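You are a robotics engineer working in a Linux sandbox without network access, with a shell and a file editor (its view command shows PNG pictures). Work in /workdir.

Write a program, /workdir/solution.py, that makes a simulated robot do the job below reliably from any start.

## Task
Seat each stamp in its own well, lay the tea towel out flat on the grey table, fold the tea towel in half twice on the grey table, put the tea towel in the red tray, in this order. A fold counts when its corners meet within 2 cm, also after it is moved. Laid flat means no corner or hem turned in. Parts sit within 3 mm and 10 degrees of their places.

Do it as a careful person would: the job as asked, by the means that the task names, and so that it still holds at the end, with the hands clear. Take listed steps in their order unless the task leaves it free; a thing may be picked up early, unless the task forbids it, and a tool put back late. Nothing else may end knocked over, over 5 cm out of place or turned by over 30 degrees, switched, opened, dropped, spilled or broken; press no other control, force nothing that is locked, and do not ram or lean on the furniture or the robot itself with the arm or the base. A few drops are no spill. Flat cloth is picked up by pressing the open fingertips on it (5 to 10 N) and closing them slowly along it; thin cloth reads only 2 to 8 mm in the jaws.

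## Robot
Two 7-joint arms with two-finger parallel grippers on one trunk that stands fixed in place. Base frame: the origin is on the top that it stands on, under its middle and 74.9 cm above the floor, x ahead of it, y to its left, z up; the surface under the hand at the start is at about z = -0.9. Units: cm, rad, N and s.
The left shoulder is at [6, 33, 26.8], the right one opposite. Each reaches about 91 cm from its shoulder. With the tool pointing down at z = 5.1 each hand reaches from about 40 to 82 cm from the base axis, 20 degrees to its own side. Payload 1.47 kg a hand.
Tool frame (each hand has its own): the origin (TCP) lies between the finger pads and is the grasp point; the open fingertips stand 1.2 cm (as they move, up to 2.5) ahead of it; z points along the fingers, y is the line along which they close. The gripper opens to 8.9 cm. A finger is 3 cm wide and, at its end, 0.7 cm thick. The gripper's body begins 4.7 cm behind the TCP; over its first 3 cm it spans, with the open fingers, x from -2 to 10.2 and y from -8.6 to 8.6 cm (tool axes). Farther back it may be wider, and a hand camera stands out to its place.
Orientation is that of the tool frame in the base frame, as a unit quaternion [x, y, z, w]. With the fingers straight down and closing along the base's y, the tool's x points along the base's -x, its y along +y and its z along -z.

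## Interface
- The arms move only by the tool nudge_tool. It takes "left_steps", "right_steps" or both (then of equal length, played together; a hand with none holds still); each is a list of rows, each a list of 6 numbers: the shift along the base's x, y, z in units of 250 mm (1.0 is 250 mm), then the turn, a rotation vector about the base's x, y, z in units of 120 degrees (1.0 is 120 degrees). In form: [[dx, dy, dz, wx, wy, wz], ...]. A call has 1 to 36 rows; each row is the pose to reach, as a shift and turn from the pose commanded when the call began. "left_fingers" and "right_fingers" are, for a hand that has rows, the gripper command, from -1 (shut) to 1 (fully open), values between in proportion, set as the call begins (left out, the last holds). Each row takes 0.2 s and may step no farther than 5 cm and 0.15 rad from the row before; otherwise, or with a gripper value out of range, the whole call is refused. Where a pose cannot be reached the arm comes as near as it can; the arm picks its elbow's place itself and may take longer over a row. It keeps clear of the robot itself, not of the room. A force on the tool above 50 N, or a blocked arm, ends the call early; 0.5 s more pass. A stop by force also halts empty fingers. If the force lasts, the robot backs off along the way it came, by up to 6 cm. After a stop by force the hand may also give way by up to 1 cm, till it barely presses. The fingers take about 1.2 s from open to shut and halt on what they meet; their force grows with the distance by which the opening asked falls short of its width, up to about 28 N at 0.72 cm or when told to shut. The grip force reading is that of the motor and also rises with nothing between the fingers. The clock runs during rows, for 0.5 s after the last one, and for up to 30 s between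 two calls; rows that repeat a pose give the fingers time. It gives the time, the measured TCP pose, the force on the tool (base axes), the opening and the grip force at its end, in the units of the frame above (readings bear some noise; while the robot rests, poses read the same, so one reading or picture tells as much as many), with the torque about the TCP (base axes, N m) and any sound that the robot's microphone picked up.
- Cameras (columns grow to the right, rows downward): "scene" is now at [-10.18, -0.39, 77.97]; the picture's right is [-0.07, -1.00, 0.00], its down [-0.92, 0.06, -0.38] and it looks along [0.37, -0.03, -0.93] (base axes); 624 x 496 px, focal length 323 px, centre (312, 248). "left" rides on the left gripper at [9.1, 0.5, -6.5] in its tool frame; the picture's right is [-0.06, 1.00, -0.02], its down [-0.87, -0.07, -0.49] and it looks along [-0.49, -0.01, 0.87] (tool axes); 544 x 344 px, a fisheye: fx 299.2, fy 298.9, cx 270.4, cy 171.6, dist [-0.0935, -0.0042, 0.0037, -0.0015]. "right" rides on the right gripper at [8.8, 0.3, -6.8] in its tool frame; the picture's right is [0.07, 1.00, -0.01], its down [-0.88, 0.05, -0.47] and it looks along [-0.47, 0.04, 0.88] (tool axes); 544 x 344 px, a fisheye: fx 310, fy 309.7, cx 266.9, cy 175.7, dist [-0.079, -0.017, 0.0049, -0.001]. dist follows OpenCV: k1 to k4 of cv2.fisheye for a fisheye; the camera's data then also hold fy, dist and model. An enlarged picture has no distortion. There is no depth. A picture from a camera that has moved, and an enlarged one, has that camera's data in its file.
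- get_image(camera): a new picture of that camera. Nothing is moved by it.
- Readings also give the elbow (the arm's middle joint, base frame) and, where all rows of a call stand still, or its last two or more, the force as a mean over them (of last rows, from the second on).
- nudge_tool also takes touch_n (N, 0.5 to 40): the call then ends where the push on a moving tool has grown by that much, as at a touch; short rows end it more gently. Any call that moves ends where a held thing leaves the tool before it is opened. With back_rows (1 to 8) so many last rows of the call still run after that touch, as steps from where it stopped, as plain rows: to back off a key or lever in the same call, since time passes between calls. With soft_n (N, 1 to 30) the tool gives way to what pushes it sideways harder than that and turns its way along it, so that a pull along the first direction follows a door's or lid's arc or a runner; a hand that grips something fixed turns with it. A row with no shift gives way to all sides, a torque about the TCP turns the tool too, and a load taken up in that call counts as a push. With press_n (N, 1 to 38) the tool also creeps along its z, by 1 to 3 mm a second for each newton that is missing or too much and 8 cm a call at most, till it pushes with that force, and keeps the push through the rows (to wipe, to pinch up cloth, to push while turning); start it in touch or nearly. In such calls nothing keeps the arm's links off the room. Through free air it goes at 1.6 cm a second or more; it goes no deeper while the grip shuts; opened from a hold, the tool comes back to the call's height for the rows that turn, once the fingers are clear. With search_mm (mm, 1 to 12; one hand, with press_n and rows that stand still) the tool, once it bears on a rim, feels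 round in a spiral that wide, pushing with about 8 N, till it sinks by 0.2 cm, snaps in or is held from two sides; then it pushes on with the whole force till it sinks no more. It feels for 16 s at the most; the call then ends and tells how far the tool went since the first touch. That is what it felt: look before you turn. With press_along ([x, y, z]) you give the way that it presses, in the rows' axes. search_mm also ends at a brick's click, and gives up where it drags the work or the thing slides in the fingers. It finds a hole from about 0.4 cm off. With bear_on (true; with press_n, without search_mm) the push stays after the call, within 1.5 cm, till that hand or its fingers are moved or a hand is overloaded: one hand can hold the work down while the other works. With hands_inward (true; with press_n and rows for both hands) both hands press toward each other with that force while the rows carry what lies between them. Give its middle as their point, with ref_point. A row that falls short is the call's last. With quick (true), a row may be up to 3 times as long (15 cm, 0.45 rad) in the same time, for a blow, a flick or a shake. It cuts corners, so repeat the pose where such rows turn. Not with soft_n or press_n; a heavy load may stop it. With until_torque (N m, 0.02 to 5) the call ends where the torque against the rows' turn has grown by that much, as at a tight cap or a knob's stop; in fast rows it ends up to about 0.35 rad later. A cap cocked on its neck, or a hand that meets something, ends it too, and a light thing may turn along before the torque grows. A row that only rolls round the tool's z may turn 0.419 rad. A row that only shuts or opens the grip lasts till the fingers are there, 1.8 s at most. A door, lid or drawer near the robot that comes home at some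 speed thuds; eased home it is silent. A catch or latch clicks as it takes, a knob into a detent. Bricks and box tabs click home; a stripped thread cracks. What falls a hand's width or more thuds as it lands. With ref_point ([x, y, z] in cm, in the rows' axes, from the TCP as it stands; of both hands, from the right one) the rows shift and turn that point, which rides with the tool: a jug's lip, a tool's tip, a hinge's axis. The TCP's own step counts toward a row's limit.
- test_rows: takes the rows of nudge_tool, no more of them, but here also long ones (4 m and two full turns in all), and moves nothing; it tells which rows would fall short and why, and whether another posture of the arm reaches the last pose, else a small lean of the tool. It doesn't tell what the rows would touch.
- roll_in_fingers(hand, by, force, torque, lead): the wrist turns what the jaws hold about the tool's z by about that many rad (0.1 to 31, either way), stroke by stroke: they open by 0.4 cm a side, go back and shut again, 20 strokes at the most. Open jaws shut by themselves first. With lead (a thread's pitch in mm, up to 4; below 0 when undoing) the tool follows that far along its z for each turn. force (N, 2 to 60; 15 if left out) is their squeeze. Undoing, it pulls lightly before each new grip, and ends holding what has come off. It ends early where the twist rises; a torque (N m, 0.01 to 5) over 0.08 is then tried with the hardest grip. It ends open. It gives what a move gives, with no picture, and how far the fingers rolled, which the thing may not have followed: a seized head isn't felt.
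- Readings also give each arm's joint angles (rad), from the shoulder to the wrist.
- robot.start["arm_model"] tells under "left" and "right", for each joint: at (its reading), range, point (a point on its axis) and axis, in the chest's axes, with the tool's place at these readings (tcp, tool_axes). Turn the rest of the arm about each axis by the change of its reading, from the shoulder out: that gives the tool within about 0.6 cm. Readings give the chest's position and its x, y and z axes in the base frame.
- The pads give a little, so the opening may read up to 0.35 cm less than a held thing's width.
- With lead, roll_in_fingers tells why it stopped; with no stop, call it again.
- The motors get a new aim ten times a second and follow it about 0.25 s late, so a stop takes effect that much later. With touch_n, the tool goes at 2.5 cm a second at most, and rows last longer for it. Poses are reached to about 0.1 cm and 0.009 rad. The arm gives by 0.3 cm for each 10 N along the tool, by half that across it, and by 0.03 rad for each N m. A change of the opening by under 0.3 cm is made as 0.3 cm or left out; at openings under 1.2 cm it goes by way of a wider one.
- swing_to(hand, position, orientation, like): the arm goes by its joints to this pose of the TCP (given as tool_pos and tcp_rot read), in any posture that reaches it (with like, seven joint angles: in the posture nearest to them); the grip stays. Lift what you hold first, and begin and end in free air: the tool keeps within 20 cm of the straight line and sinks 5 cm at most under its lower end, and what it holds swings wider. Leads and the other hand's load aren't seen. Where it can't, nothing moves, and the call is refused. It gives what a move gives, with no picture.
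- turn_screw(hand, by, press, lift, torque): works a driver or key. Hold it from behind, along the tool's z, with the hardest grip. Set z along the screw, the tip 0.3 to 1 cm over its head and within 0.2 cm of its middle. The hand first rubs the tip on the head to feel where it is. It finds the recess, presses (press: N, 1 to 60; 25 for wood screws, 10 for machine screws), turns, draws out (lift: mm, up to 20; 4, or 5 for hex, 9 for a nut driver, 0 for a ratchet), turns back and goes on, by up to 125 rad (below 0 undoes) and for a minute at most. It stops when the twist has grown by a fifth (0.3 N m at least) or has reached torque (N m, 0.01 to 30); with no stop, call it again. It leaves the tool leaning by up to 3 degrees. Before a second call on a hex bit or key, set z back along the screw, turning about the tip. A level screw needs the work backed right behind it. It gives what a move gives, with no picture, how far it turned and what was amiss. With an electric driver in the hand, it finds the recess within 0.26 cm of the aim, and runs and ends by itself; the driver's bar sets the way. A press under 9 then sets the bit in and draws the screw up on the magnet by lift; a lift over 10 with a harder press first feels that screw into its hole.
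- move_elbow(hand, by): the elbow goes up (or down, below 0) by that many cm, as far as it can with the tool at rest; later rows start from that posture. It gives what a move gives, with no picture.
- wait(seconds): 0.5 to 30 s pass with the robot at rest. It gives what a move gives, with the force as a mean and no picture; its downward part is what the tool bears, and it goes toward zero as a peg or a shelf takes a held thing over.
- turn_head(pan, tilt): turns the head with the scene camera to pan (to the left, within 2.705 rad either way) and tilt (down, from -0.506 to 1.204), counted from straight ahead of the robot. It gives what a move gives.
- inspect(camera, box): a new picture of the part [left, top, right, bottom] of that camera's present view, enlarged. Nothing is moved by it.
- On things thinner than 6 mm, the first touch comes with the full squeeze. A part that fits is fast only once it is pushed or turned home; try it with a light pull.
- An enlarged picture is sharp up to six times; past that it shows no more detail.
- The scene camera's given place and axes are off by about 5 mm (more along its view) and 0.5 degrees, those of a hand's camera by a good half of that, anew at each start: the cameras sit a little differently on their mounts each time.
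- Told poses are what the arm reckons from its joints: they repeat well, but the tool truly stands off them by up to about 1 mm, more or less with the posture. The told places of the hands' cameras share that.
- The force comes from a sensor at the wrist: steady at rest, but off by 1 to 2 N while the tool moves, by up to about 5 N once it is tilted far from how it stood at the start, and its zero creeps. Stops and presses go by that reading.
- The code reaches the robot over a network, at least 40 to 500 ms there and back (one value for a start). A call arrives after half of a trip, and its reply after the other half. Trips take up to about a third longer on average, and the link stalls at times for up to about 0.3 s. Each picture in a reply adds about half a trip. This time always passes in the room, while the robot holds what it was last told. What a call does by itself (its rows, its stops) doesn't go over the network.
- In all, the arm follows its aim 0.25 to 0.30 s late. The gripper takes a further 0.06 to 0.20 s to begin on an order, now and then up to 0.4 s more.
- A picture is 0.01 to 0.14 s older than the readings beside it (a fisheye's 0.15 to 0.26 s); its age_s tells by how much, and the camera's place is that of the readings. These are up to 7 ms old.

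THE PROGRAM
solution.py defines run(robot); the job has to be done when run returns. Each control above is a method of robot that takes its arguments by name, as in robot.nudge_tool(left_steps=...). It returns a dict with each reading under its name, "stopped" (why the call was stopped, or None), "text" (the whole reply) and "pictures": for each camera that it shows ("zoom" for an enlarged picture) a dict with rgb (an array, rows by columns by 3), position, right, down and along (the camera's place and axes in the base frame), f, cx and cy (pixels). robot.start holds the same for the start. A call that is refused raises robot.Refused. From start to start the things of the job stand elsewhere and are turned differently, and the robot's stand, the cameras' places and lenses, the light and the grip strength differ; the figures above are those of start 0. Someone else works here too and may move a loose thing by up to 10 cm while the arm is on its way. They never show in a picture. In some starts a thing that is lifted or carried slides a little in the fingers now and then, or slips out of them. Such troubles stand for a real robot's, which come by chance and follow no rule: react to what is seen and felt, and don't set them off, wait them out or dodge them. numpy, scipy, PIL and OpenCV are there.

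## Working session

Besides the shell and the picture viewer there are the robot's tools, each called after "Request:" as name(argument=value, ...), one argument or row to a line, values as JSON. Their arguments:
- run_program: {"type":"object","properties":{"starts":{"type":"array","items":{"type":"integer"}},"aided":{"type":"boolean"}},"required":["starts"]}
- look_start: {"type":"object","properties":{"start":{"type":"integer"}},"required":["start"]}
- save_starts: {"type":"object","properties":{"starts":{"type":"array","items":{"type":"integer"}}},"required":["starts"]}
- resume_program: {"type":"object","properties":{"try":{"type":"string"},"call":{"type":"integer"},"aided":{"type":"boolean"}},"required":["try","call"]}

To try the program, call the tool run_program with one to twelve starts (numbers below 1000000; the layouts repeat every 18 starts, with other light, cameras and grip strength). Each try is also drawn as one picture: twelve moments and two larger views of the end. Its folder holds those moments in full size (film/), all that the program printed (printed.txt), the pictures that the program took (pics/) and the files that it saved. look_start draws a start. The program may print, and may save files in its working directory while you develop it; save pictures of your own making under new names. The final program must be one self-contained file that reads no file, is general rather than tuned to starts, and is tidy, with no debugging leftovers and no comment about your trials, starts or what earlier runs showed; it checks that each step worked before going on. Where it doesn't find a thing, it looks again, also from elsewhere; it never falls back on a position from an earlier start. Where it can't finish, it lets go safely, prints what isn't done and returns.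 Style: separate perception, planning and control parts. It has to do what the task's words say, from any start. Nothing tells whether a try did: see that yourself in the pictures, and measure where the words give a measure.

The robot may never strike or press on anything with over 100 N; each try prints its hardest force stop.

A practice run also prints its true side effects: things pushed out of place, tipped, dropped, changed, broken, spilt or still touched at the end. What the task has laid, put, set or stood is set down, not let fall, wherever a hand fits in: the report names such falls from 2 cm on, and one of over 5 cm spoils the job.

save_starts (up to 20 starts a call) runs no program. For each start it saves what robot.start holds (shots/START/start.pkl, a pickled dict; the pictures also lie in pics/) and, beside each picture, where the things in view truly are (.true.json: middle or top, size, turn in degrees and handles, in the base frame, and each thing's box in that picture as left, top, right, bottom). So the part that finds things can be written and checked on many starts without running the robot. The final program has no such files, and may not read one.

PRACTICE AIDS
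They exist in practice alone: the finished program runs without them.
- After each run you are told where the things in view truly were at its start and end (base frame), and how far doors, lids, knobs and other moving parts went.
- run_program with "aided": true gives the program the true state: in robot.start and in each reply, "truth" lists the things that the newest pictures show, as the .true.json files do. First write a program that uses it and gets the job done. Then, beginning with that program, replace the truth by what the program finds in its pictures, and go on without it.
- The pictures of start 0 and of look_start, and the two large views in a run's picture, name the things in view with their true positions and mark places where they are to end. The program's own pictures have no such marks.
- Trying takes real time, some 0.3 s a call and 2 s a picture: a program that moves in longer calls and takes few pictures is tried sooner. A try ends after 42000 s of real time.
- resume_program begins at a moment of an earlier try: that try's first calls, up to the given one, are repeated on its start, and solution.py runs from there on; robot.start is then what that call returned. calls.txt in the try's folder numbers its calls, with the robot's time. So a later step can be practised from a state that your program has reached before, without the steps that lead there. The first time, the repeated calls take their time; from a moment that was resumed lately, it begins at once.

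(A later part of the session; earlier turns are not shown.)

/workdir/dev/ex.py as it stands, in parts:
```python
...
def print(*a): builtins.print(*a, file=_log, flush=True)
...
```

View /workdir/start0/pics/000_scene.png

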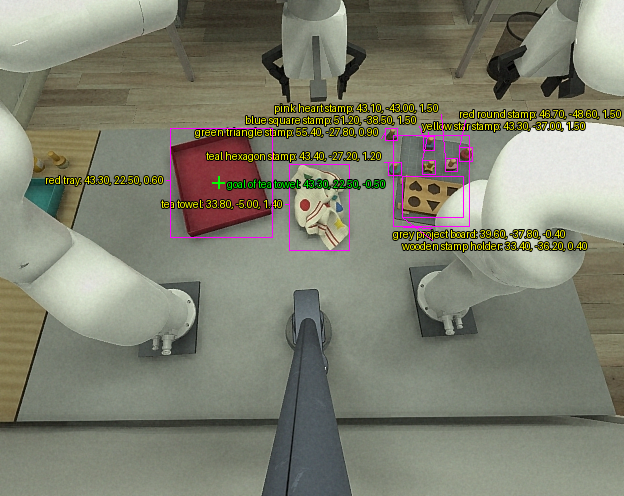

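```bash
cd /workdir && cat dev/e4.py dev/tab.py dev/rp.py dev/dm.py dev/mont.py; python3 dev/tab.py 0 1 2 3 4 5 6 7 8 9 10 11 12 13 14 15 16 17; ls runs; cat shots/0/*.true.json | head -150
```

```text
def run(robot):
    b = Bot(robot)
    zt = b.thing("grey table")["top"][2]
    yc = (b.thing("red tray")["top"][1] + b.thing("grey project board")["centre"][1]) / 2
    b.go2({"left": ([45, 15, 28], -1.5, (0, 0)), "right": ([40, -25, 25], 1.5, (0, 0))}, w=3)
    cs = scene_corners(b, zt, "start")
    c0 = pinch_corner(b, "left", max(cs, key=lambda c: c["score"]), zt)
    b.go("left", [30, yc, 30], step=4)
    b.go("left", [24, yc + 3, 54], 0.0, step=4)
    b.go("left", [20, yc + 3, 53]); b.image("right"); print(b.thing("tea towel"))
    b.go("left", [60, yc, 16], step=3)
    cs = scene_corners(b, zt, "kite")
    c2 = pinch_corner(b, "right", min(cs, key=lambda c: c["tip"][0]), zt)
    b.go2({"left": ([59, yc - 10, 32], 0.0), "right": ([19, yc - 4, 32], np.pi)}, step=3)
    stretch(b, 52)
    b.image("scene"); print(b.thing("tea towel"))
    l, r = b.pos("left"), b.pos("right"); u = unit(l - r); s = np.array([-u[1], u[0], 0])
    b.go2({"left": (xyz(l + 25 * s - 0.3 * u, zt + 6),), "right": (xyz(r + 22 * s + 0.3 * u, zt + 4),)}, step=2.5)
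    scene_corners(b, zt, "crown")
    b.hold("right", 4); b.go("right", b.pos("right") + [0, 0, 8]); b.go("right", [36, yc - 14, 28], 1.57)
    scene_corners(b, zt, "crown2"); b.zoom("right", [100, 0, 444, 300])
import json,sys,numpy as np
for s in map(int,sys.argv[1:]):
    th={}
    for c in ('scene','right','left'):
        for t in json.load(open(f'shots/{s}/pics/000_{c}.true.json'))['things']:
            th.setdefault((t['name'],'top' in t),t)
    tb=th[('grey table',True)]; tr=th.get(('red tray',False)) or dict(th[('red tray',True)],centre=th[('red tray',True)]['top']); b=th[('grey project board',False)]; h=th[('wooden stamp holder',False)]; tw=th[('tea towel',False)]
    print(s,'table',tb['top'],tb['yaw'],'tray',tr['centre'][:2],tr['size'],tr['yaw'],'board',b['centre'][:2],b['size'],b['yaw'],'holder',h['centre'][:2],h['size'],h['foot_top_z'])
    print('    towel',tw['centre'],tw['own_corners'],tw['lies_open'],tw['top_z'])
    print('    ',' | '.join(f"{k[0].split()[1][:3]} {t['centre'][:2]} {t['size']} t{t['tilt']}".replace(', ',',') for k,t in th.items() if k[0].endswith('stamp')))
    o=[k[0] for k in th if not k[0].endswith('stamp') and k[0] not in('grey table','red tray','grey project board','wooden stamp holder','tea towel')]
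    if o: print('   others',o)
"""rp.py RUN cols width [index spec like 3,5,7:12] [filter]"""
import sys,glob,re
sys.path.insert(0,'dev')
from mont import mont
run=sorted(glob.glob(f'runs/{int(sys.argv[1]):03d}_*'))[0] if sys.argv[1].isdigit() else sys.argv[1]
fs=sorted((f for f in glob.glob(run+'/pics/*.png') if '/000_' not in f),key=lambda f:int(re.findall(r'/(\d+)_[a-z]+\.png',f)[0]))
if len(sys.argv)>5: fs=[f for f in fs if re.search(sys.argv[5],f.split('/')[-1])]
print(len(fs),'pics')
if len(sys.argv)>4 and sys.argv[4]!='all':
    o=[]
    for s in sys.argv[4].split(','):
        if ':' in s: o+=fs[slice(*[int(x) if x else None for x in s.split(':')])]
        else: o.append(fs[int(s)])
    fs=o
mont(fs,'out/m.png',int(sys.argv[2]),int(sys.argv[3]) or None)
import sys,pickle,cv2
sys.path.insert(0,'dev')
from mont import mont
ims=[]
for s in sys.argv[3].split(','):
    D=pickle.load(open(f'runs/007_start{s}/data.pkl','rb'))['views']
    for k in sys.argv[4].split(','): ims.append(D[k]['rgb'][...,::-1].copy())
mont(ims,'out/m.png',int(sys.argv[1]),int(sys.argv[2]) or None)
import sys,cv2,numpy as np,glob,os
def mont(files,out,cols=3,w=None):
    ims=[]
    for f in files:
        im=cv2.imread(f) if isinstance(f,str) else f
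        if w: im=cv2.resize(im,(w,int(im.shape[0]*w/im.shape[1])),interpolation=cv2.INTER_AREA)
        if isinstance(f,str): cv2.putText(im,os.path.basename(f)[:-4],(4,14),0,0.45,(0,255,255),1)
        ims.append(im)
    H=max(i.shape[0] for i in ims);W=max(i.shape[1] for i in ims)
    cols=min(cols,len(ims))
    rows=(len(ims)+cols-1)//cols
    g=np.zeros((rows*H,cols*W,3),np.uint8)
    for k,i in enumerate(ims): g[k//cols*H:k//cols*H+i.shape[0],k%cols*W:k%cols*W+i.shape[1]]=i
    cv2.imwrite(out,g)
if __name__=='__main__':
    mont(sys.argv[4:],sys.argv[1],int(sys.argv[2]),int(sys.argv[3]) or None)
0 table [21.6, -2.6, -0.9] -93.0 tray [43.3, 22.5] [22.4, 29.2, 2.8] 104.0 board [39.6, -37.8] [19.6, 28.7, 1.0] 75.0 holder [33.4, -36.2] [15.8, 10.8, 1.3] [-0.3, 1.0]
    towel [33.8, -5.0, 1.4] [[20.1, -6.8, -0.8], [34.8, -9.8, -0.8], [43.3, 0.2, -0.8], [29.3, -6.7, 5.5]] 0.21 6.2
     sta [43.3,-37.0] [3.5,3.4,3.5] t0 | tri [55.4,-27.8] [3.5,3.1,3.5] t0 | rou [46.7,-48.6] [3.3,3.3,3.5] t0 | squ [51.2,-38.5] [2.8,2.8,3.5] t0 | hex [43.4,-27.2] [3.1,3.6,3.5] t12 | hea [43.1,-43.0] [3.5,3.3,3.5] t0
1 table [19.7, -2.9, -0.6] -90.0 tray [38.5, 32.2] [24.5, 27.6, 2.8] 90.0 board [39.2, -38.3] [21.1, 29.3, 0.9] 102.0 holder [32.7, -39.7] [18.2, 12.4, 1.5] [0.3, 1.8]
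    towel [36.3, 5.9, 1.3] [[22.9, 2.3, -0.5], [39.0, 1.6, -0.5], [46.1, 12.9, -0.5], [31.4, 5.8, 3.9]] 0.23 7.8
     sta [42.1,-38.3] [4.1,3.9,4.1] t0 | tri [56.6,-28.7] [4.1,3.5,4.1] t0 | rou [44.3,-45.3] [3.7,3.7,4.1] t0 | squ [47.6,-29.3] [3.2,3.2,4.1] t0 | hex [41.4,-30.6] [3.6,4.2,4.1] t0 | hea [54.4,-41.9] [4.1,3.8,4.1] t0
2 table [21.4, 0.0, -0.4] -84.0 tray [35.9, 33.0] [22.6, 29.3, 2.8] 105.0 board [44.7, -33.5] [20.2, 31.2, 1.0] 105.0 holder [37.9, -35.3] [17.2, 11.8, 1.4] [0.2, 1.6]
    towel [39.2, 2.0, 1.4] [[27.4, -6.5, -0.3], [43.1, -2.3, -0.3], [45.6, 11.1, -0.3], [32.5, 9.3, -0.1]] 0.27 6.9
     sta [49.7,-34.0] [3.9,3.7,3.9] t0 | tri [58.6,-19.7] [3.9,3.3,3.9] t14 | rou [49.4,-40.4] [3.5,3.5,3.9] t0 | squ [57.6,-31.6] [3.0,3.0,3.9] t0 | hex [51.3,-19.8] [3.4,4.0,3.9] t12 | hea [59.4,-39.6] [3.9,3.6,3.9] t0
3 table [17.4, -5.0, -0.2] -89.0 tray [36.5, 29.9] [22.9, 27.0, 3.0] 94.0 board [38.0, -38.6] [20.2, 29.4, 0.9] 89.0 holder [31.7, -38.5] [17.3, 11.8, 1.4] [0.4, 2.2]
    towel [38.0, -3.7, 1.7] [[25.7, -9.8, -0.1], [41.3, -8.3, -0.1], [44.9, 5.1, -0.1], [31.4, 1.8, 0.3]] 0.26 7.0
     sta [42.0,-31.4] [3.9,3.7,3.9] t0 | tri [45.5,-36.9] [3.9,3.4,3.9] t0 | rou [42.4,-50.4] [3.6,3.6,3.9] t12 | squ [41.7,-42.7] [3.1,3.1,3.9] t0 | hex [51.8,-30.4] [3.4,4.0,3.9] t0 | hea [49.0,-47.4] [3.9,3.6,3.9] t0
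4 table [22.4, -1.8, -0.1] -94.0 tray [41.0, 23.9] [21.5, 30.0, 3.1] 93.0 board [40.0, -36.9] [20.5, 32.2, 1.0] 94.0 holder [32.8, -37.4] [16.0, 10.9, 1.3] [0.5, 1.8]
    towel [38.8, -6.3, 1.9] [[24.3, -9.8, 0.0], [41.5, -11.2, 0.0], [48.3, 0.5, 0.0], [35.0, -0.5, 0.1]] 0.23 8.0
     sta [41.8,-48.9] [3.6,3.4,3.6] t13 | tri [41.2,-27.4] [3.6,3.1,3.6] t0 | rou [43.4,-41.4] [3.3,3.3,3.6] t0 | squ [54.6,-38.5] [2.8,2.8,3.6] t0 | hex [54.2,-28.6] [3.2,3.7,3.6] t0 | hea [55.2,-47.7] [3.6,3.4,3.6] t0
5 table [18.4, -6.3, -0.9] -90.0 tray [38.6, 23.5] [22.2, 30.7, 3.0] 77.0 board [38.4, -41.1] [19.9, 32.8, 1.0] 105.0 holder [31.3, -43.0] [18.0, 12.3, 1.5] [0.1, 1.6]
    towel [31.9, -6.5, 0.9] [[17.9, -12.1, -0.9], [33.5, -11.4, -0.8], [42.2, 0.8, -0.9], [24.5, -0.9, -0.7]] 0.26 6.5
     sta [42.9,-33.9] [4.0,3.8,4.0] t0 | tri [46.4,-44.1] [4.0,3.5,4.0] t0 | rou [44.5,-38.9] [3.7,3.7,4.0] t0 | squ [51.3,-44.1] [3.2,3.2,4.0] t0 | hex [52.2,-35.2] [3.6,4.1,4.0] t0 | hea [54.3,-46.7] [4.0,3.8,4.0] t0
6 table [21.7, -0.2, -0.6] -93.0 tray [41.6, 27.7] [24.9, 30.4, 2.8] 102.0 board [39.9, -36.3] [18.6, 29.1, 1.0] 80.0 holder [33.4, -35.4] [16.5, 11.2, 1.4] [0.5, 1.8]
    towel [36.6, 2.1, 1.5] [[22.9, -2.1, -0.5], [39.3, -3.5, -0.5], [46.2, 9.2, -0.5], [30.8, 5.6, -0.5]] 0.24 6.2
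     sta [47.5,-40.0] [3.7,3.5,3.7] t0 | tri [55.0,-26.3] [3.7,3.2,3.7] t0 | rou [44.9,-45.6] [3.4,3.4,3.7] t0 | squ [44.5,-35.4] [2.9,2.9,3.7] t0 | hex [42.0,-25.0] [3.3,3.8,3.7] t0 | hea [54.6,-47.6] [3.7,3.5,3.7] t0
7 table [20.1, -3.5, -0.8] -87.0 tray [39.9, 23.5] [24.0, 28.1, 2.8] 76.0 board [40.4, -38.0] [18.9, 31.5, 1.1] 98.0 holder [33.4, -39.0] [16.1, 11.0, 1.3] [-0.1, 1.2]
    towel [31.4, -1.1, 1.5] [[18.7, -6.5, -0.7], [34.2, -5.1, -0.7], [39.2, 7.2, -0.7], [26.7, 3.7, -0.7]] 0.2 5.9
     sta [44.3,-30.9] [3.6,3.4,3.6] t0 | tri [55.9,-26.2] [3.6,3.1,3.6] t0 | rou [43.6,-37.9] [3.3,3.3,3.6] t0 | squ [54.2,-35.8] [2.8,2.8,3.6] t0 | hex [44.0,-42.8] [3.2,3.7,3.6] t0 | hea [51.0,-41.9] [3.6,3.4,3.6] t0
8 table [21.2, -6.4, -0.2] -93.0 tray [42.2, 23.5] [24.6, 28.6, 2.8] 77.0 board [39.6, -41.9] [19.4, 31.7, 1.0] 87.0 holder [32.5, -41.5] [17.8, 12.2, 1.5] [0.8, 2.3]
    towel [35.5, -10.5, 1.9] [[22.3, -14.1, -0.1], [34.6, -16.2, 0.0], [44.3, -2.9, -0.1], [31.0, -3.8, 0.0]] 0.21 6.4
     sta [42.7,-35.4] [4.0,3.8,4.0] t0 | tri [50.7,-36.9] [4.0,3.5,4.0] t0 | rou [40.7,-50.2] [3.7,3.7,4.0] t0 | squ [52.8,-48.7] [3.1,3.1,4.0] t0 | hex [52.9,-41.2] [3.5,4.1,4.0] t0 | hea [42.9,-42.4] [4.0,3.7,4.0] t0
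9 table [19.3, 3.1, -0.4] -90.0 tray [42.4, 31.9] [22.7, 27.5, 2.8] 93.0 board [38.2, -31.7] [20.3, 30.5, 1.1] 92.0 holder [31.3, -31.9] [16.7, 11.4, 1.4] [0.3, 1.6]
    towel [40.8, 6.3, 1.6] [[27.7, 0.5, -0.3], [43.6, 2.3, -0.3], [49.1, 14.1, -0.3], [34.0, 6.7, 1.8]] 0.21 5.6
     sta [48.2,-24.7] [3.7,3.6,3.7] t0 | tri [41.2,-26.3] [3.7,3.2,3.7] t0 | rou [41.3,-38.6] [3.4,3.4,3.7] t0 | squ [48.0,-33.7] [2.9,2.9,3.7] t0 | hex [44.2,-20.2] [3.3,3.8,3.7] t16 | hea [51.8,-38.6] [3.7,3.5,3.7] t0
10 table [23.0, -2.7, -0.8] -86.0 tray [43.1, 31.4] [21.2, 29.7] -85.0 board [45.7, -36.2] [20.5, 32.3, 0.9] 86.0 holder [38.4, -35.7] [16.2, 11.1, 1.3] [-0.2, 1.1]
    towel [38.3, -5.8, 1.1] [[25.5, -11.7, -0.7], [41.1, -10.2, -0.7], [46.4, 2.0, -0.7], [30.9, -7.3, 2.4]] 0.23 6.6
     sta [60.6,-44.5] [3.6,3.5,3.6] t0 | tri [60.0,-30.2] [3.6,3.1,3.6] t0 | rou [51.4,-46.2] [3.3,3.3,3.6] t0 | squ [57.8,-39.1] [2.9,2.9,3.6] t0 | hex [52.4,-29.2] [3.2,3.7,3.6] t0 | hea [49.3,-36.0] [3.6,3.4,3.6] t0
11 table [21.0, -2.4, -0.9] -89.0 tray [40.6, 27.5] [22.8, 27.7, 2.9] 92.0 board [40.6, -37.6] [21.2, 30.8, 1.0] 97.0 holder [33.3, -38.5] [18.2, 12.4, 1.5] [-0.2, 1.7]
    towel [40.4, 1.9, 1.1] [[26.6, -3.9, -0.8], [42.4, -3.5, -0.8], [48.3, 9.5, -0.8], [38.3, 7.2, -0.8]] 0.24 6.1
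     sta [49.7,-28.1] [4.1,3.9,4.1] t0 | tri [57.1,-26.5] [4.1,3.5,4.1] t0 | rou [53.4,-33.3] [3.7,3.7,4.1] t0 | squ [58.0,-39.8] [3.2,3.2,4.1] t15 | hex [45.0,-46.0] [3.6,4.2,4.1] t0 | hea [52.8,-46.5] [4.1,3.8,4.1] t0
12 table [19.5, -2.0, -0.5] -89.0 tray [38.7, 29.9] [23.0, 28.4, 3.0] 100.0 board [39.7, -37.2] [20.6, 30.8, 0.9] 90.0 holder [32.7, -37.2] [16.7, 11.4, 1.4] [0.1, 1.4]
    towel [32.8, -1.4, 1.5] [[19.0, -5.0, -0.4], [34.6, -5.8, -0.4], [42.3, 4.7, -0.4], [25.2, -0.3, 3.3]] 0.21 5.4
     sta [43.6,-39.9] [3.7,3.6,3.7] t0 | tri [41.3,-45.0] [3.7,3.2,3.7] t0 | rou [52.2,-32.1] [3.4,3.4,3.7] t0 | squ [44.5,-32.2] [2.9,2.9,3.7] t0 | hex [42.1,-25.1] [3.3,3.8,3.7] t0 | hea [52.1,-46.2] [3.7,3.5,3.7] t0
13 table [21.9, -3.3, -0.7] -95.0 tray [45.7, 23.0] [23.6, 30.8, 3.2] 93.0 board [37.4, -40.1] [20.5, 31.3, 0.9] 90.0 holder [30.3, -40.1] [17.6, 12.0, 1.4] [-0.1, 1.3]
    towel [35.1, -4.3, 1.5] [[21.5, -7.3, -0.6], [34.2, -10.3, -0.6], [43.0, 4.0, -0.6], [28.8, -4.9, 4.6]] 0.2 5.8
     sta [49.1,-45.7] [3.9,3.7,3.9] t0 | tri [54.8,-34.2] [3.9,3.4,3.9] t0 | rou [42.9,-51.0] [3.6,3.6,3.9] t19 | squ [47.1,-37.9] [3.1,3.1,3.9] t0 | hex [44.0,-32.1] [3.5,4.0,3.9] t0 | hea [42.3,-38.6] [3.9,3.7,3.9] t0
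14 table [20.7, -3.6, -0.5] -87.0 tray [42.4, 28.7] [21.6, 27.1, 3.0] 99.0 board [42.2, -36.9] [19.3, 29.9, 1.1] 93.0 holder [35.5, -37.3] [15.8, 10.8, 1.3] [0.1, 1.4]
    towel [37.9, -5.7, 1.8] [[24.2, -10.5, -0.4], [37.0, -12.1, -0.4], [45.7, 2.8, -0.4], [30.7, -5.2, 2.7]] 0.21 6.9
     sta [52.0,-43.4] [3.5,3.4,3.5] t0 | tri [57.9,-30.7] [3.5,3.1,3.5] t20 | rou [47.4,-36.3] [3.3,3.3,3.5] t0 | squ [44.8,-45.6] [2.8,2.8,3.5] t0 | hex [44.6,-25.6] [3.1,3.6,3.5] t14 | hea [59.1,-43.7] [3.5,3.3,3.5] t0
15 table [18.8, 0.0, -0.8] -91.0 tray [43.5, 27.6] [23.6, 27.1] -90.0 board [38.6, -35.6] [20.6, 29.8, 1.0] 83.0 holder [31.9, -34.7] [16.8, 11.4, 1.4] [-0.2, 1.2]
    towel [38.5, -3.6, 1.1] [[25.8, -8.2, -0.7], [42.1, -8.1, -0.7], [46.7, 4.8, -0.7], [31.6, 3.5, -0.5]] 0.24 6.9
     sta [46.9,-37.9] [3.8,3.6,3.7] t0 | tri [38.2,-45.7] [3.8,3.3,3.7] t0 | rou [47.9,-31.8] [3.5,3.5,3.7] t0 | squ [53.9,-25.6] [3.0,3.0,3.7] t0 | hex [41.2,-42.7] [3.3,3.8,3.7] t0 | hea [48.6,-45.3] [3.7,3.5,3.7] t0
16 table [19.1, -4.5, -0.2] -87.0 tray [38.0, 28.6] [24.4, 28.8, 2.9] 90.0 board [40.1, -37.6] [21.3, 31.0, 1.0] 109.0 holder [33.4, -39.8] [17.1, 11.7, 1.4] [0.4, 1.8]
    towel [34.6, -4.0, 1.9] [[21.7, -10.0, -0.1], [37.7, -8.3, -0.1], [43.3, 2.9, -0.1], [28.1, -4.6, 3.3]] 0.22 7.4
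     sta [46.1,-41.1] [3.8,3.6,3.8] t0 | tri [42.7,-36.0] [3.8,3.3,3.8] t0 | rou [52.4,-43.7] [3.5,3.5,3.8] t0 | squ [56.5,-40.3] [3.0,3.0,3.8] t0 | hex [49.7,-26.3] [3.4,3.9,3.8] t0 | hea [41.1,-28.1] [3.8,3.6,3.8] t0
17 table [18.1, 1.3, -0.1] -90.0 tray [36.9, 32.5] [22.3, 30.1] -92.0 board [36.8, -33.0] [18.7, 29.2, 1.1] 95.0 holder [30.3, -33.6] [15.8, 10.8, 1.3] [0.5, 1.8]
    towel [33.4, -1.1, 1.8] [[19.2, -5.0, 0.0], [35.4, -5.3, 0.0], [43.9, 4.4, 0.0], [29.3, 3.8, 6.0]] 0.22 6.5
     sta [39.5,-33.1] [3.5,3.4,3.5] t0 | tri [44.7,-28.4] [3.6,3.1,3.5] t0 | rou [40.1,-41.2] [3.3,3.3,3.5] t0 | squ [46.7,-32.9] [2.8,2.8,3.5] t0 | hex [39.5,-26.8] [3.1,3.6,3.5] t0 | hea [47.8,-41.5] [3.5,3.3,3.5] t0
002_start1
003_start0
005_start0
006_start0
006_start1
006_start2
006_start3
007_start0
007_start1
007_start11
007_start13
007_start14
007_start15
007_start2
007_start3
007_start4
007_start6
007_start7
007_start9
008_start1
008_start10
008_start15
008_start2
008_start3
008_start4
009_start10
009_start11
009_start14
009_start15
009_start2
009_start3
009_start4
009_start9cat: 'shots/0/*.true.json': No such file or directory
```

```bash
cd /workdir && cat > dev/fit.py <<'E'
import json,sys,numpy as np,cv2
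from scipy import ndimage as ndi
def rect(c,a,b,yaw):
    d=np.array([np.cos(yaw),np.sin(yaw)]);n=np.array([-d[1],d[0]])
    return np.array([np.array(c[:2])+i*a/2*d+j*b/2*n for i,j in((1,1),(-1,1),(-1,-1),(1,-1))])
ims=[]
for s in range(18):
    th={}
    for c in ('scene','right','left'):
        for t in json.load(open(f'shots/{s}/pics/000_{c}.true.json'))['things']: th.setdefault((t['name'],'top' in t),t)
    tb=th[('grey table',True)]; tr=th.get(('red tray',False)) or dict(th[('red tray',True)],centre=th[('red tray',True)]['top']); b=th[('grey project board',False)];h=th[('wooden stamp holder',False)]
    R=lambda t,k='centre':rect(t[k],max(t['size'][:2]),min(t['size'][:2]),np.radians(t['yaw']))
    im=np.zeros((70*3,130*3,3),np.uint8)
    P=lambda p:np.int32(np.c_[(65-p[:,1])*3,(66-p[:,0])*3])
    cv2.fillPoly(im,[P(R(tb,'top'))],(128,128,128));cv2.fillPoly(im,[P(R(tr))],(0,0,200));cv2.fillPoly(im,[P(R(b))],(200,100,100));cv2.fillPoly(im,[P(R(h))],(50,150,200))
    cv2.circle(im,tuple(P(np.zeros((1,2)))[0]),18,(255,255,255),-1)
    for y in(33,-33): cv2.fillPoly(im,[P(rect((5,y),17,15,0))],(255,255,255))
    free=(im==128).all(-1); D=(ndi.distance_transform_edt(free)-ndi.distance_transform_edt(~free))/3
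    best=(-99,)
    for yaw in range(-90,90,3):
        r=rect((0,0),42,30,np.radians(yaw)); e=np.vstack([r[i]+(r[(i+1)%4]-r[i])*u for i in range(4) for u in np.linspace(0,1,30)])
        C=np.stack(np.meshgrid(np.arange(20,45,.5),np.arange(-15,15,.5)),-1).reshape(-1,2)
        q=P((C[:,None]+e).reshape(-1,2)); d=D[q[:,1].clip(0,209),q[:,0].clip(0,389)].reshape(len(C),-1).min(1)
        if d.max()>best[0]: best=(d.max(),C[d.argmax()],yaw)
    print(s,round(best[0],1),best[1],best[2])
    cv2.polylines(im,[P(rect(best[1],42,30,np.radians(best[2])))],True,(0,255,255));cv2.putText(im,str(s),(5,20),0,.6,(255,255,255));ims.append(im)
cv2.imwrite('out/m.png',np.vstack([np.hstack(ims[i:i+3]) for i in range(0,18,3)]))
E
python3 dev/fit.py; grep -h TEST runs/009*/log.txt | awk '{print $2,$12,$14,$16,$18,$21}' | sort | awk '$3>0.02' | column -c 160
```

```text
0 0.3 [20.5  3.5] -75
1 5.0 [32.  -1.5] 0
2 2.8 [32. -2.] 15
3 4.0 [31.  -4.5] 0
4 -0.7 [26.5 -6.5] 3
5 -0.5 [28.5 -8.5] 0
6 0.3 [33.5 -5. ] -9
7 -1.0 [26.5 -2.5] -15
8 1.7 [28.  -5.5] -12
9 2.0 [33.   0.5] 3
10 2.7 [30. -2.] 3
11 2.3 [29.5 -4.5] 3
12 2.7 [29.5 -4. ] 0
13 0.7 [27.5 -8.5] 0
14 2.7 [30.5 -4.5] 3
15 1.7 [31.5 -3. ] -6
16 1.7 [28.5 -2.5] 0
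17 2.3 [29.5  0. ] 0bash: column: command not found
```

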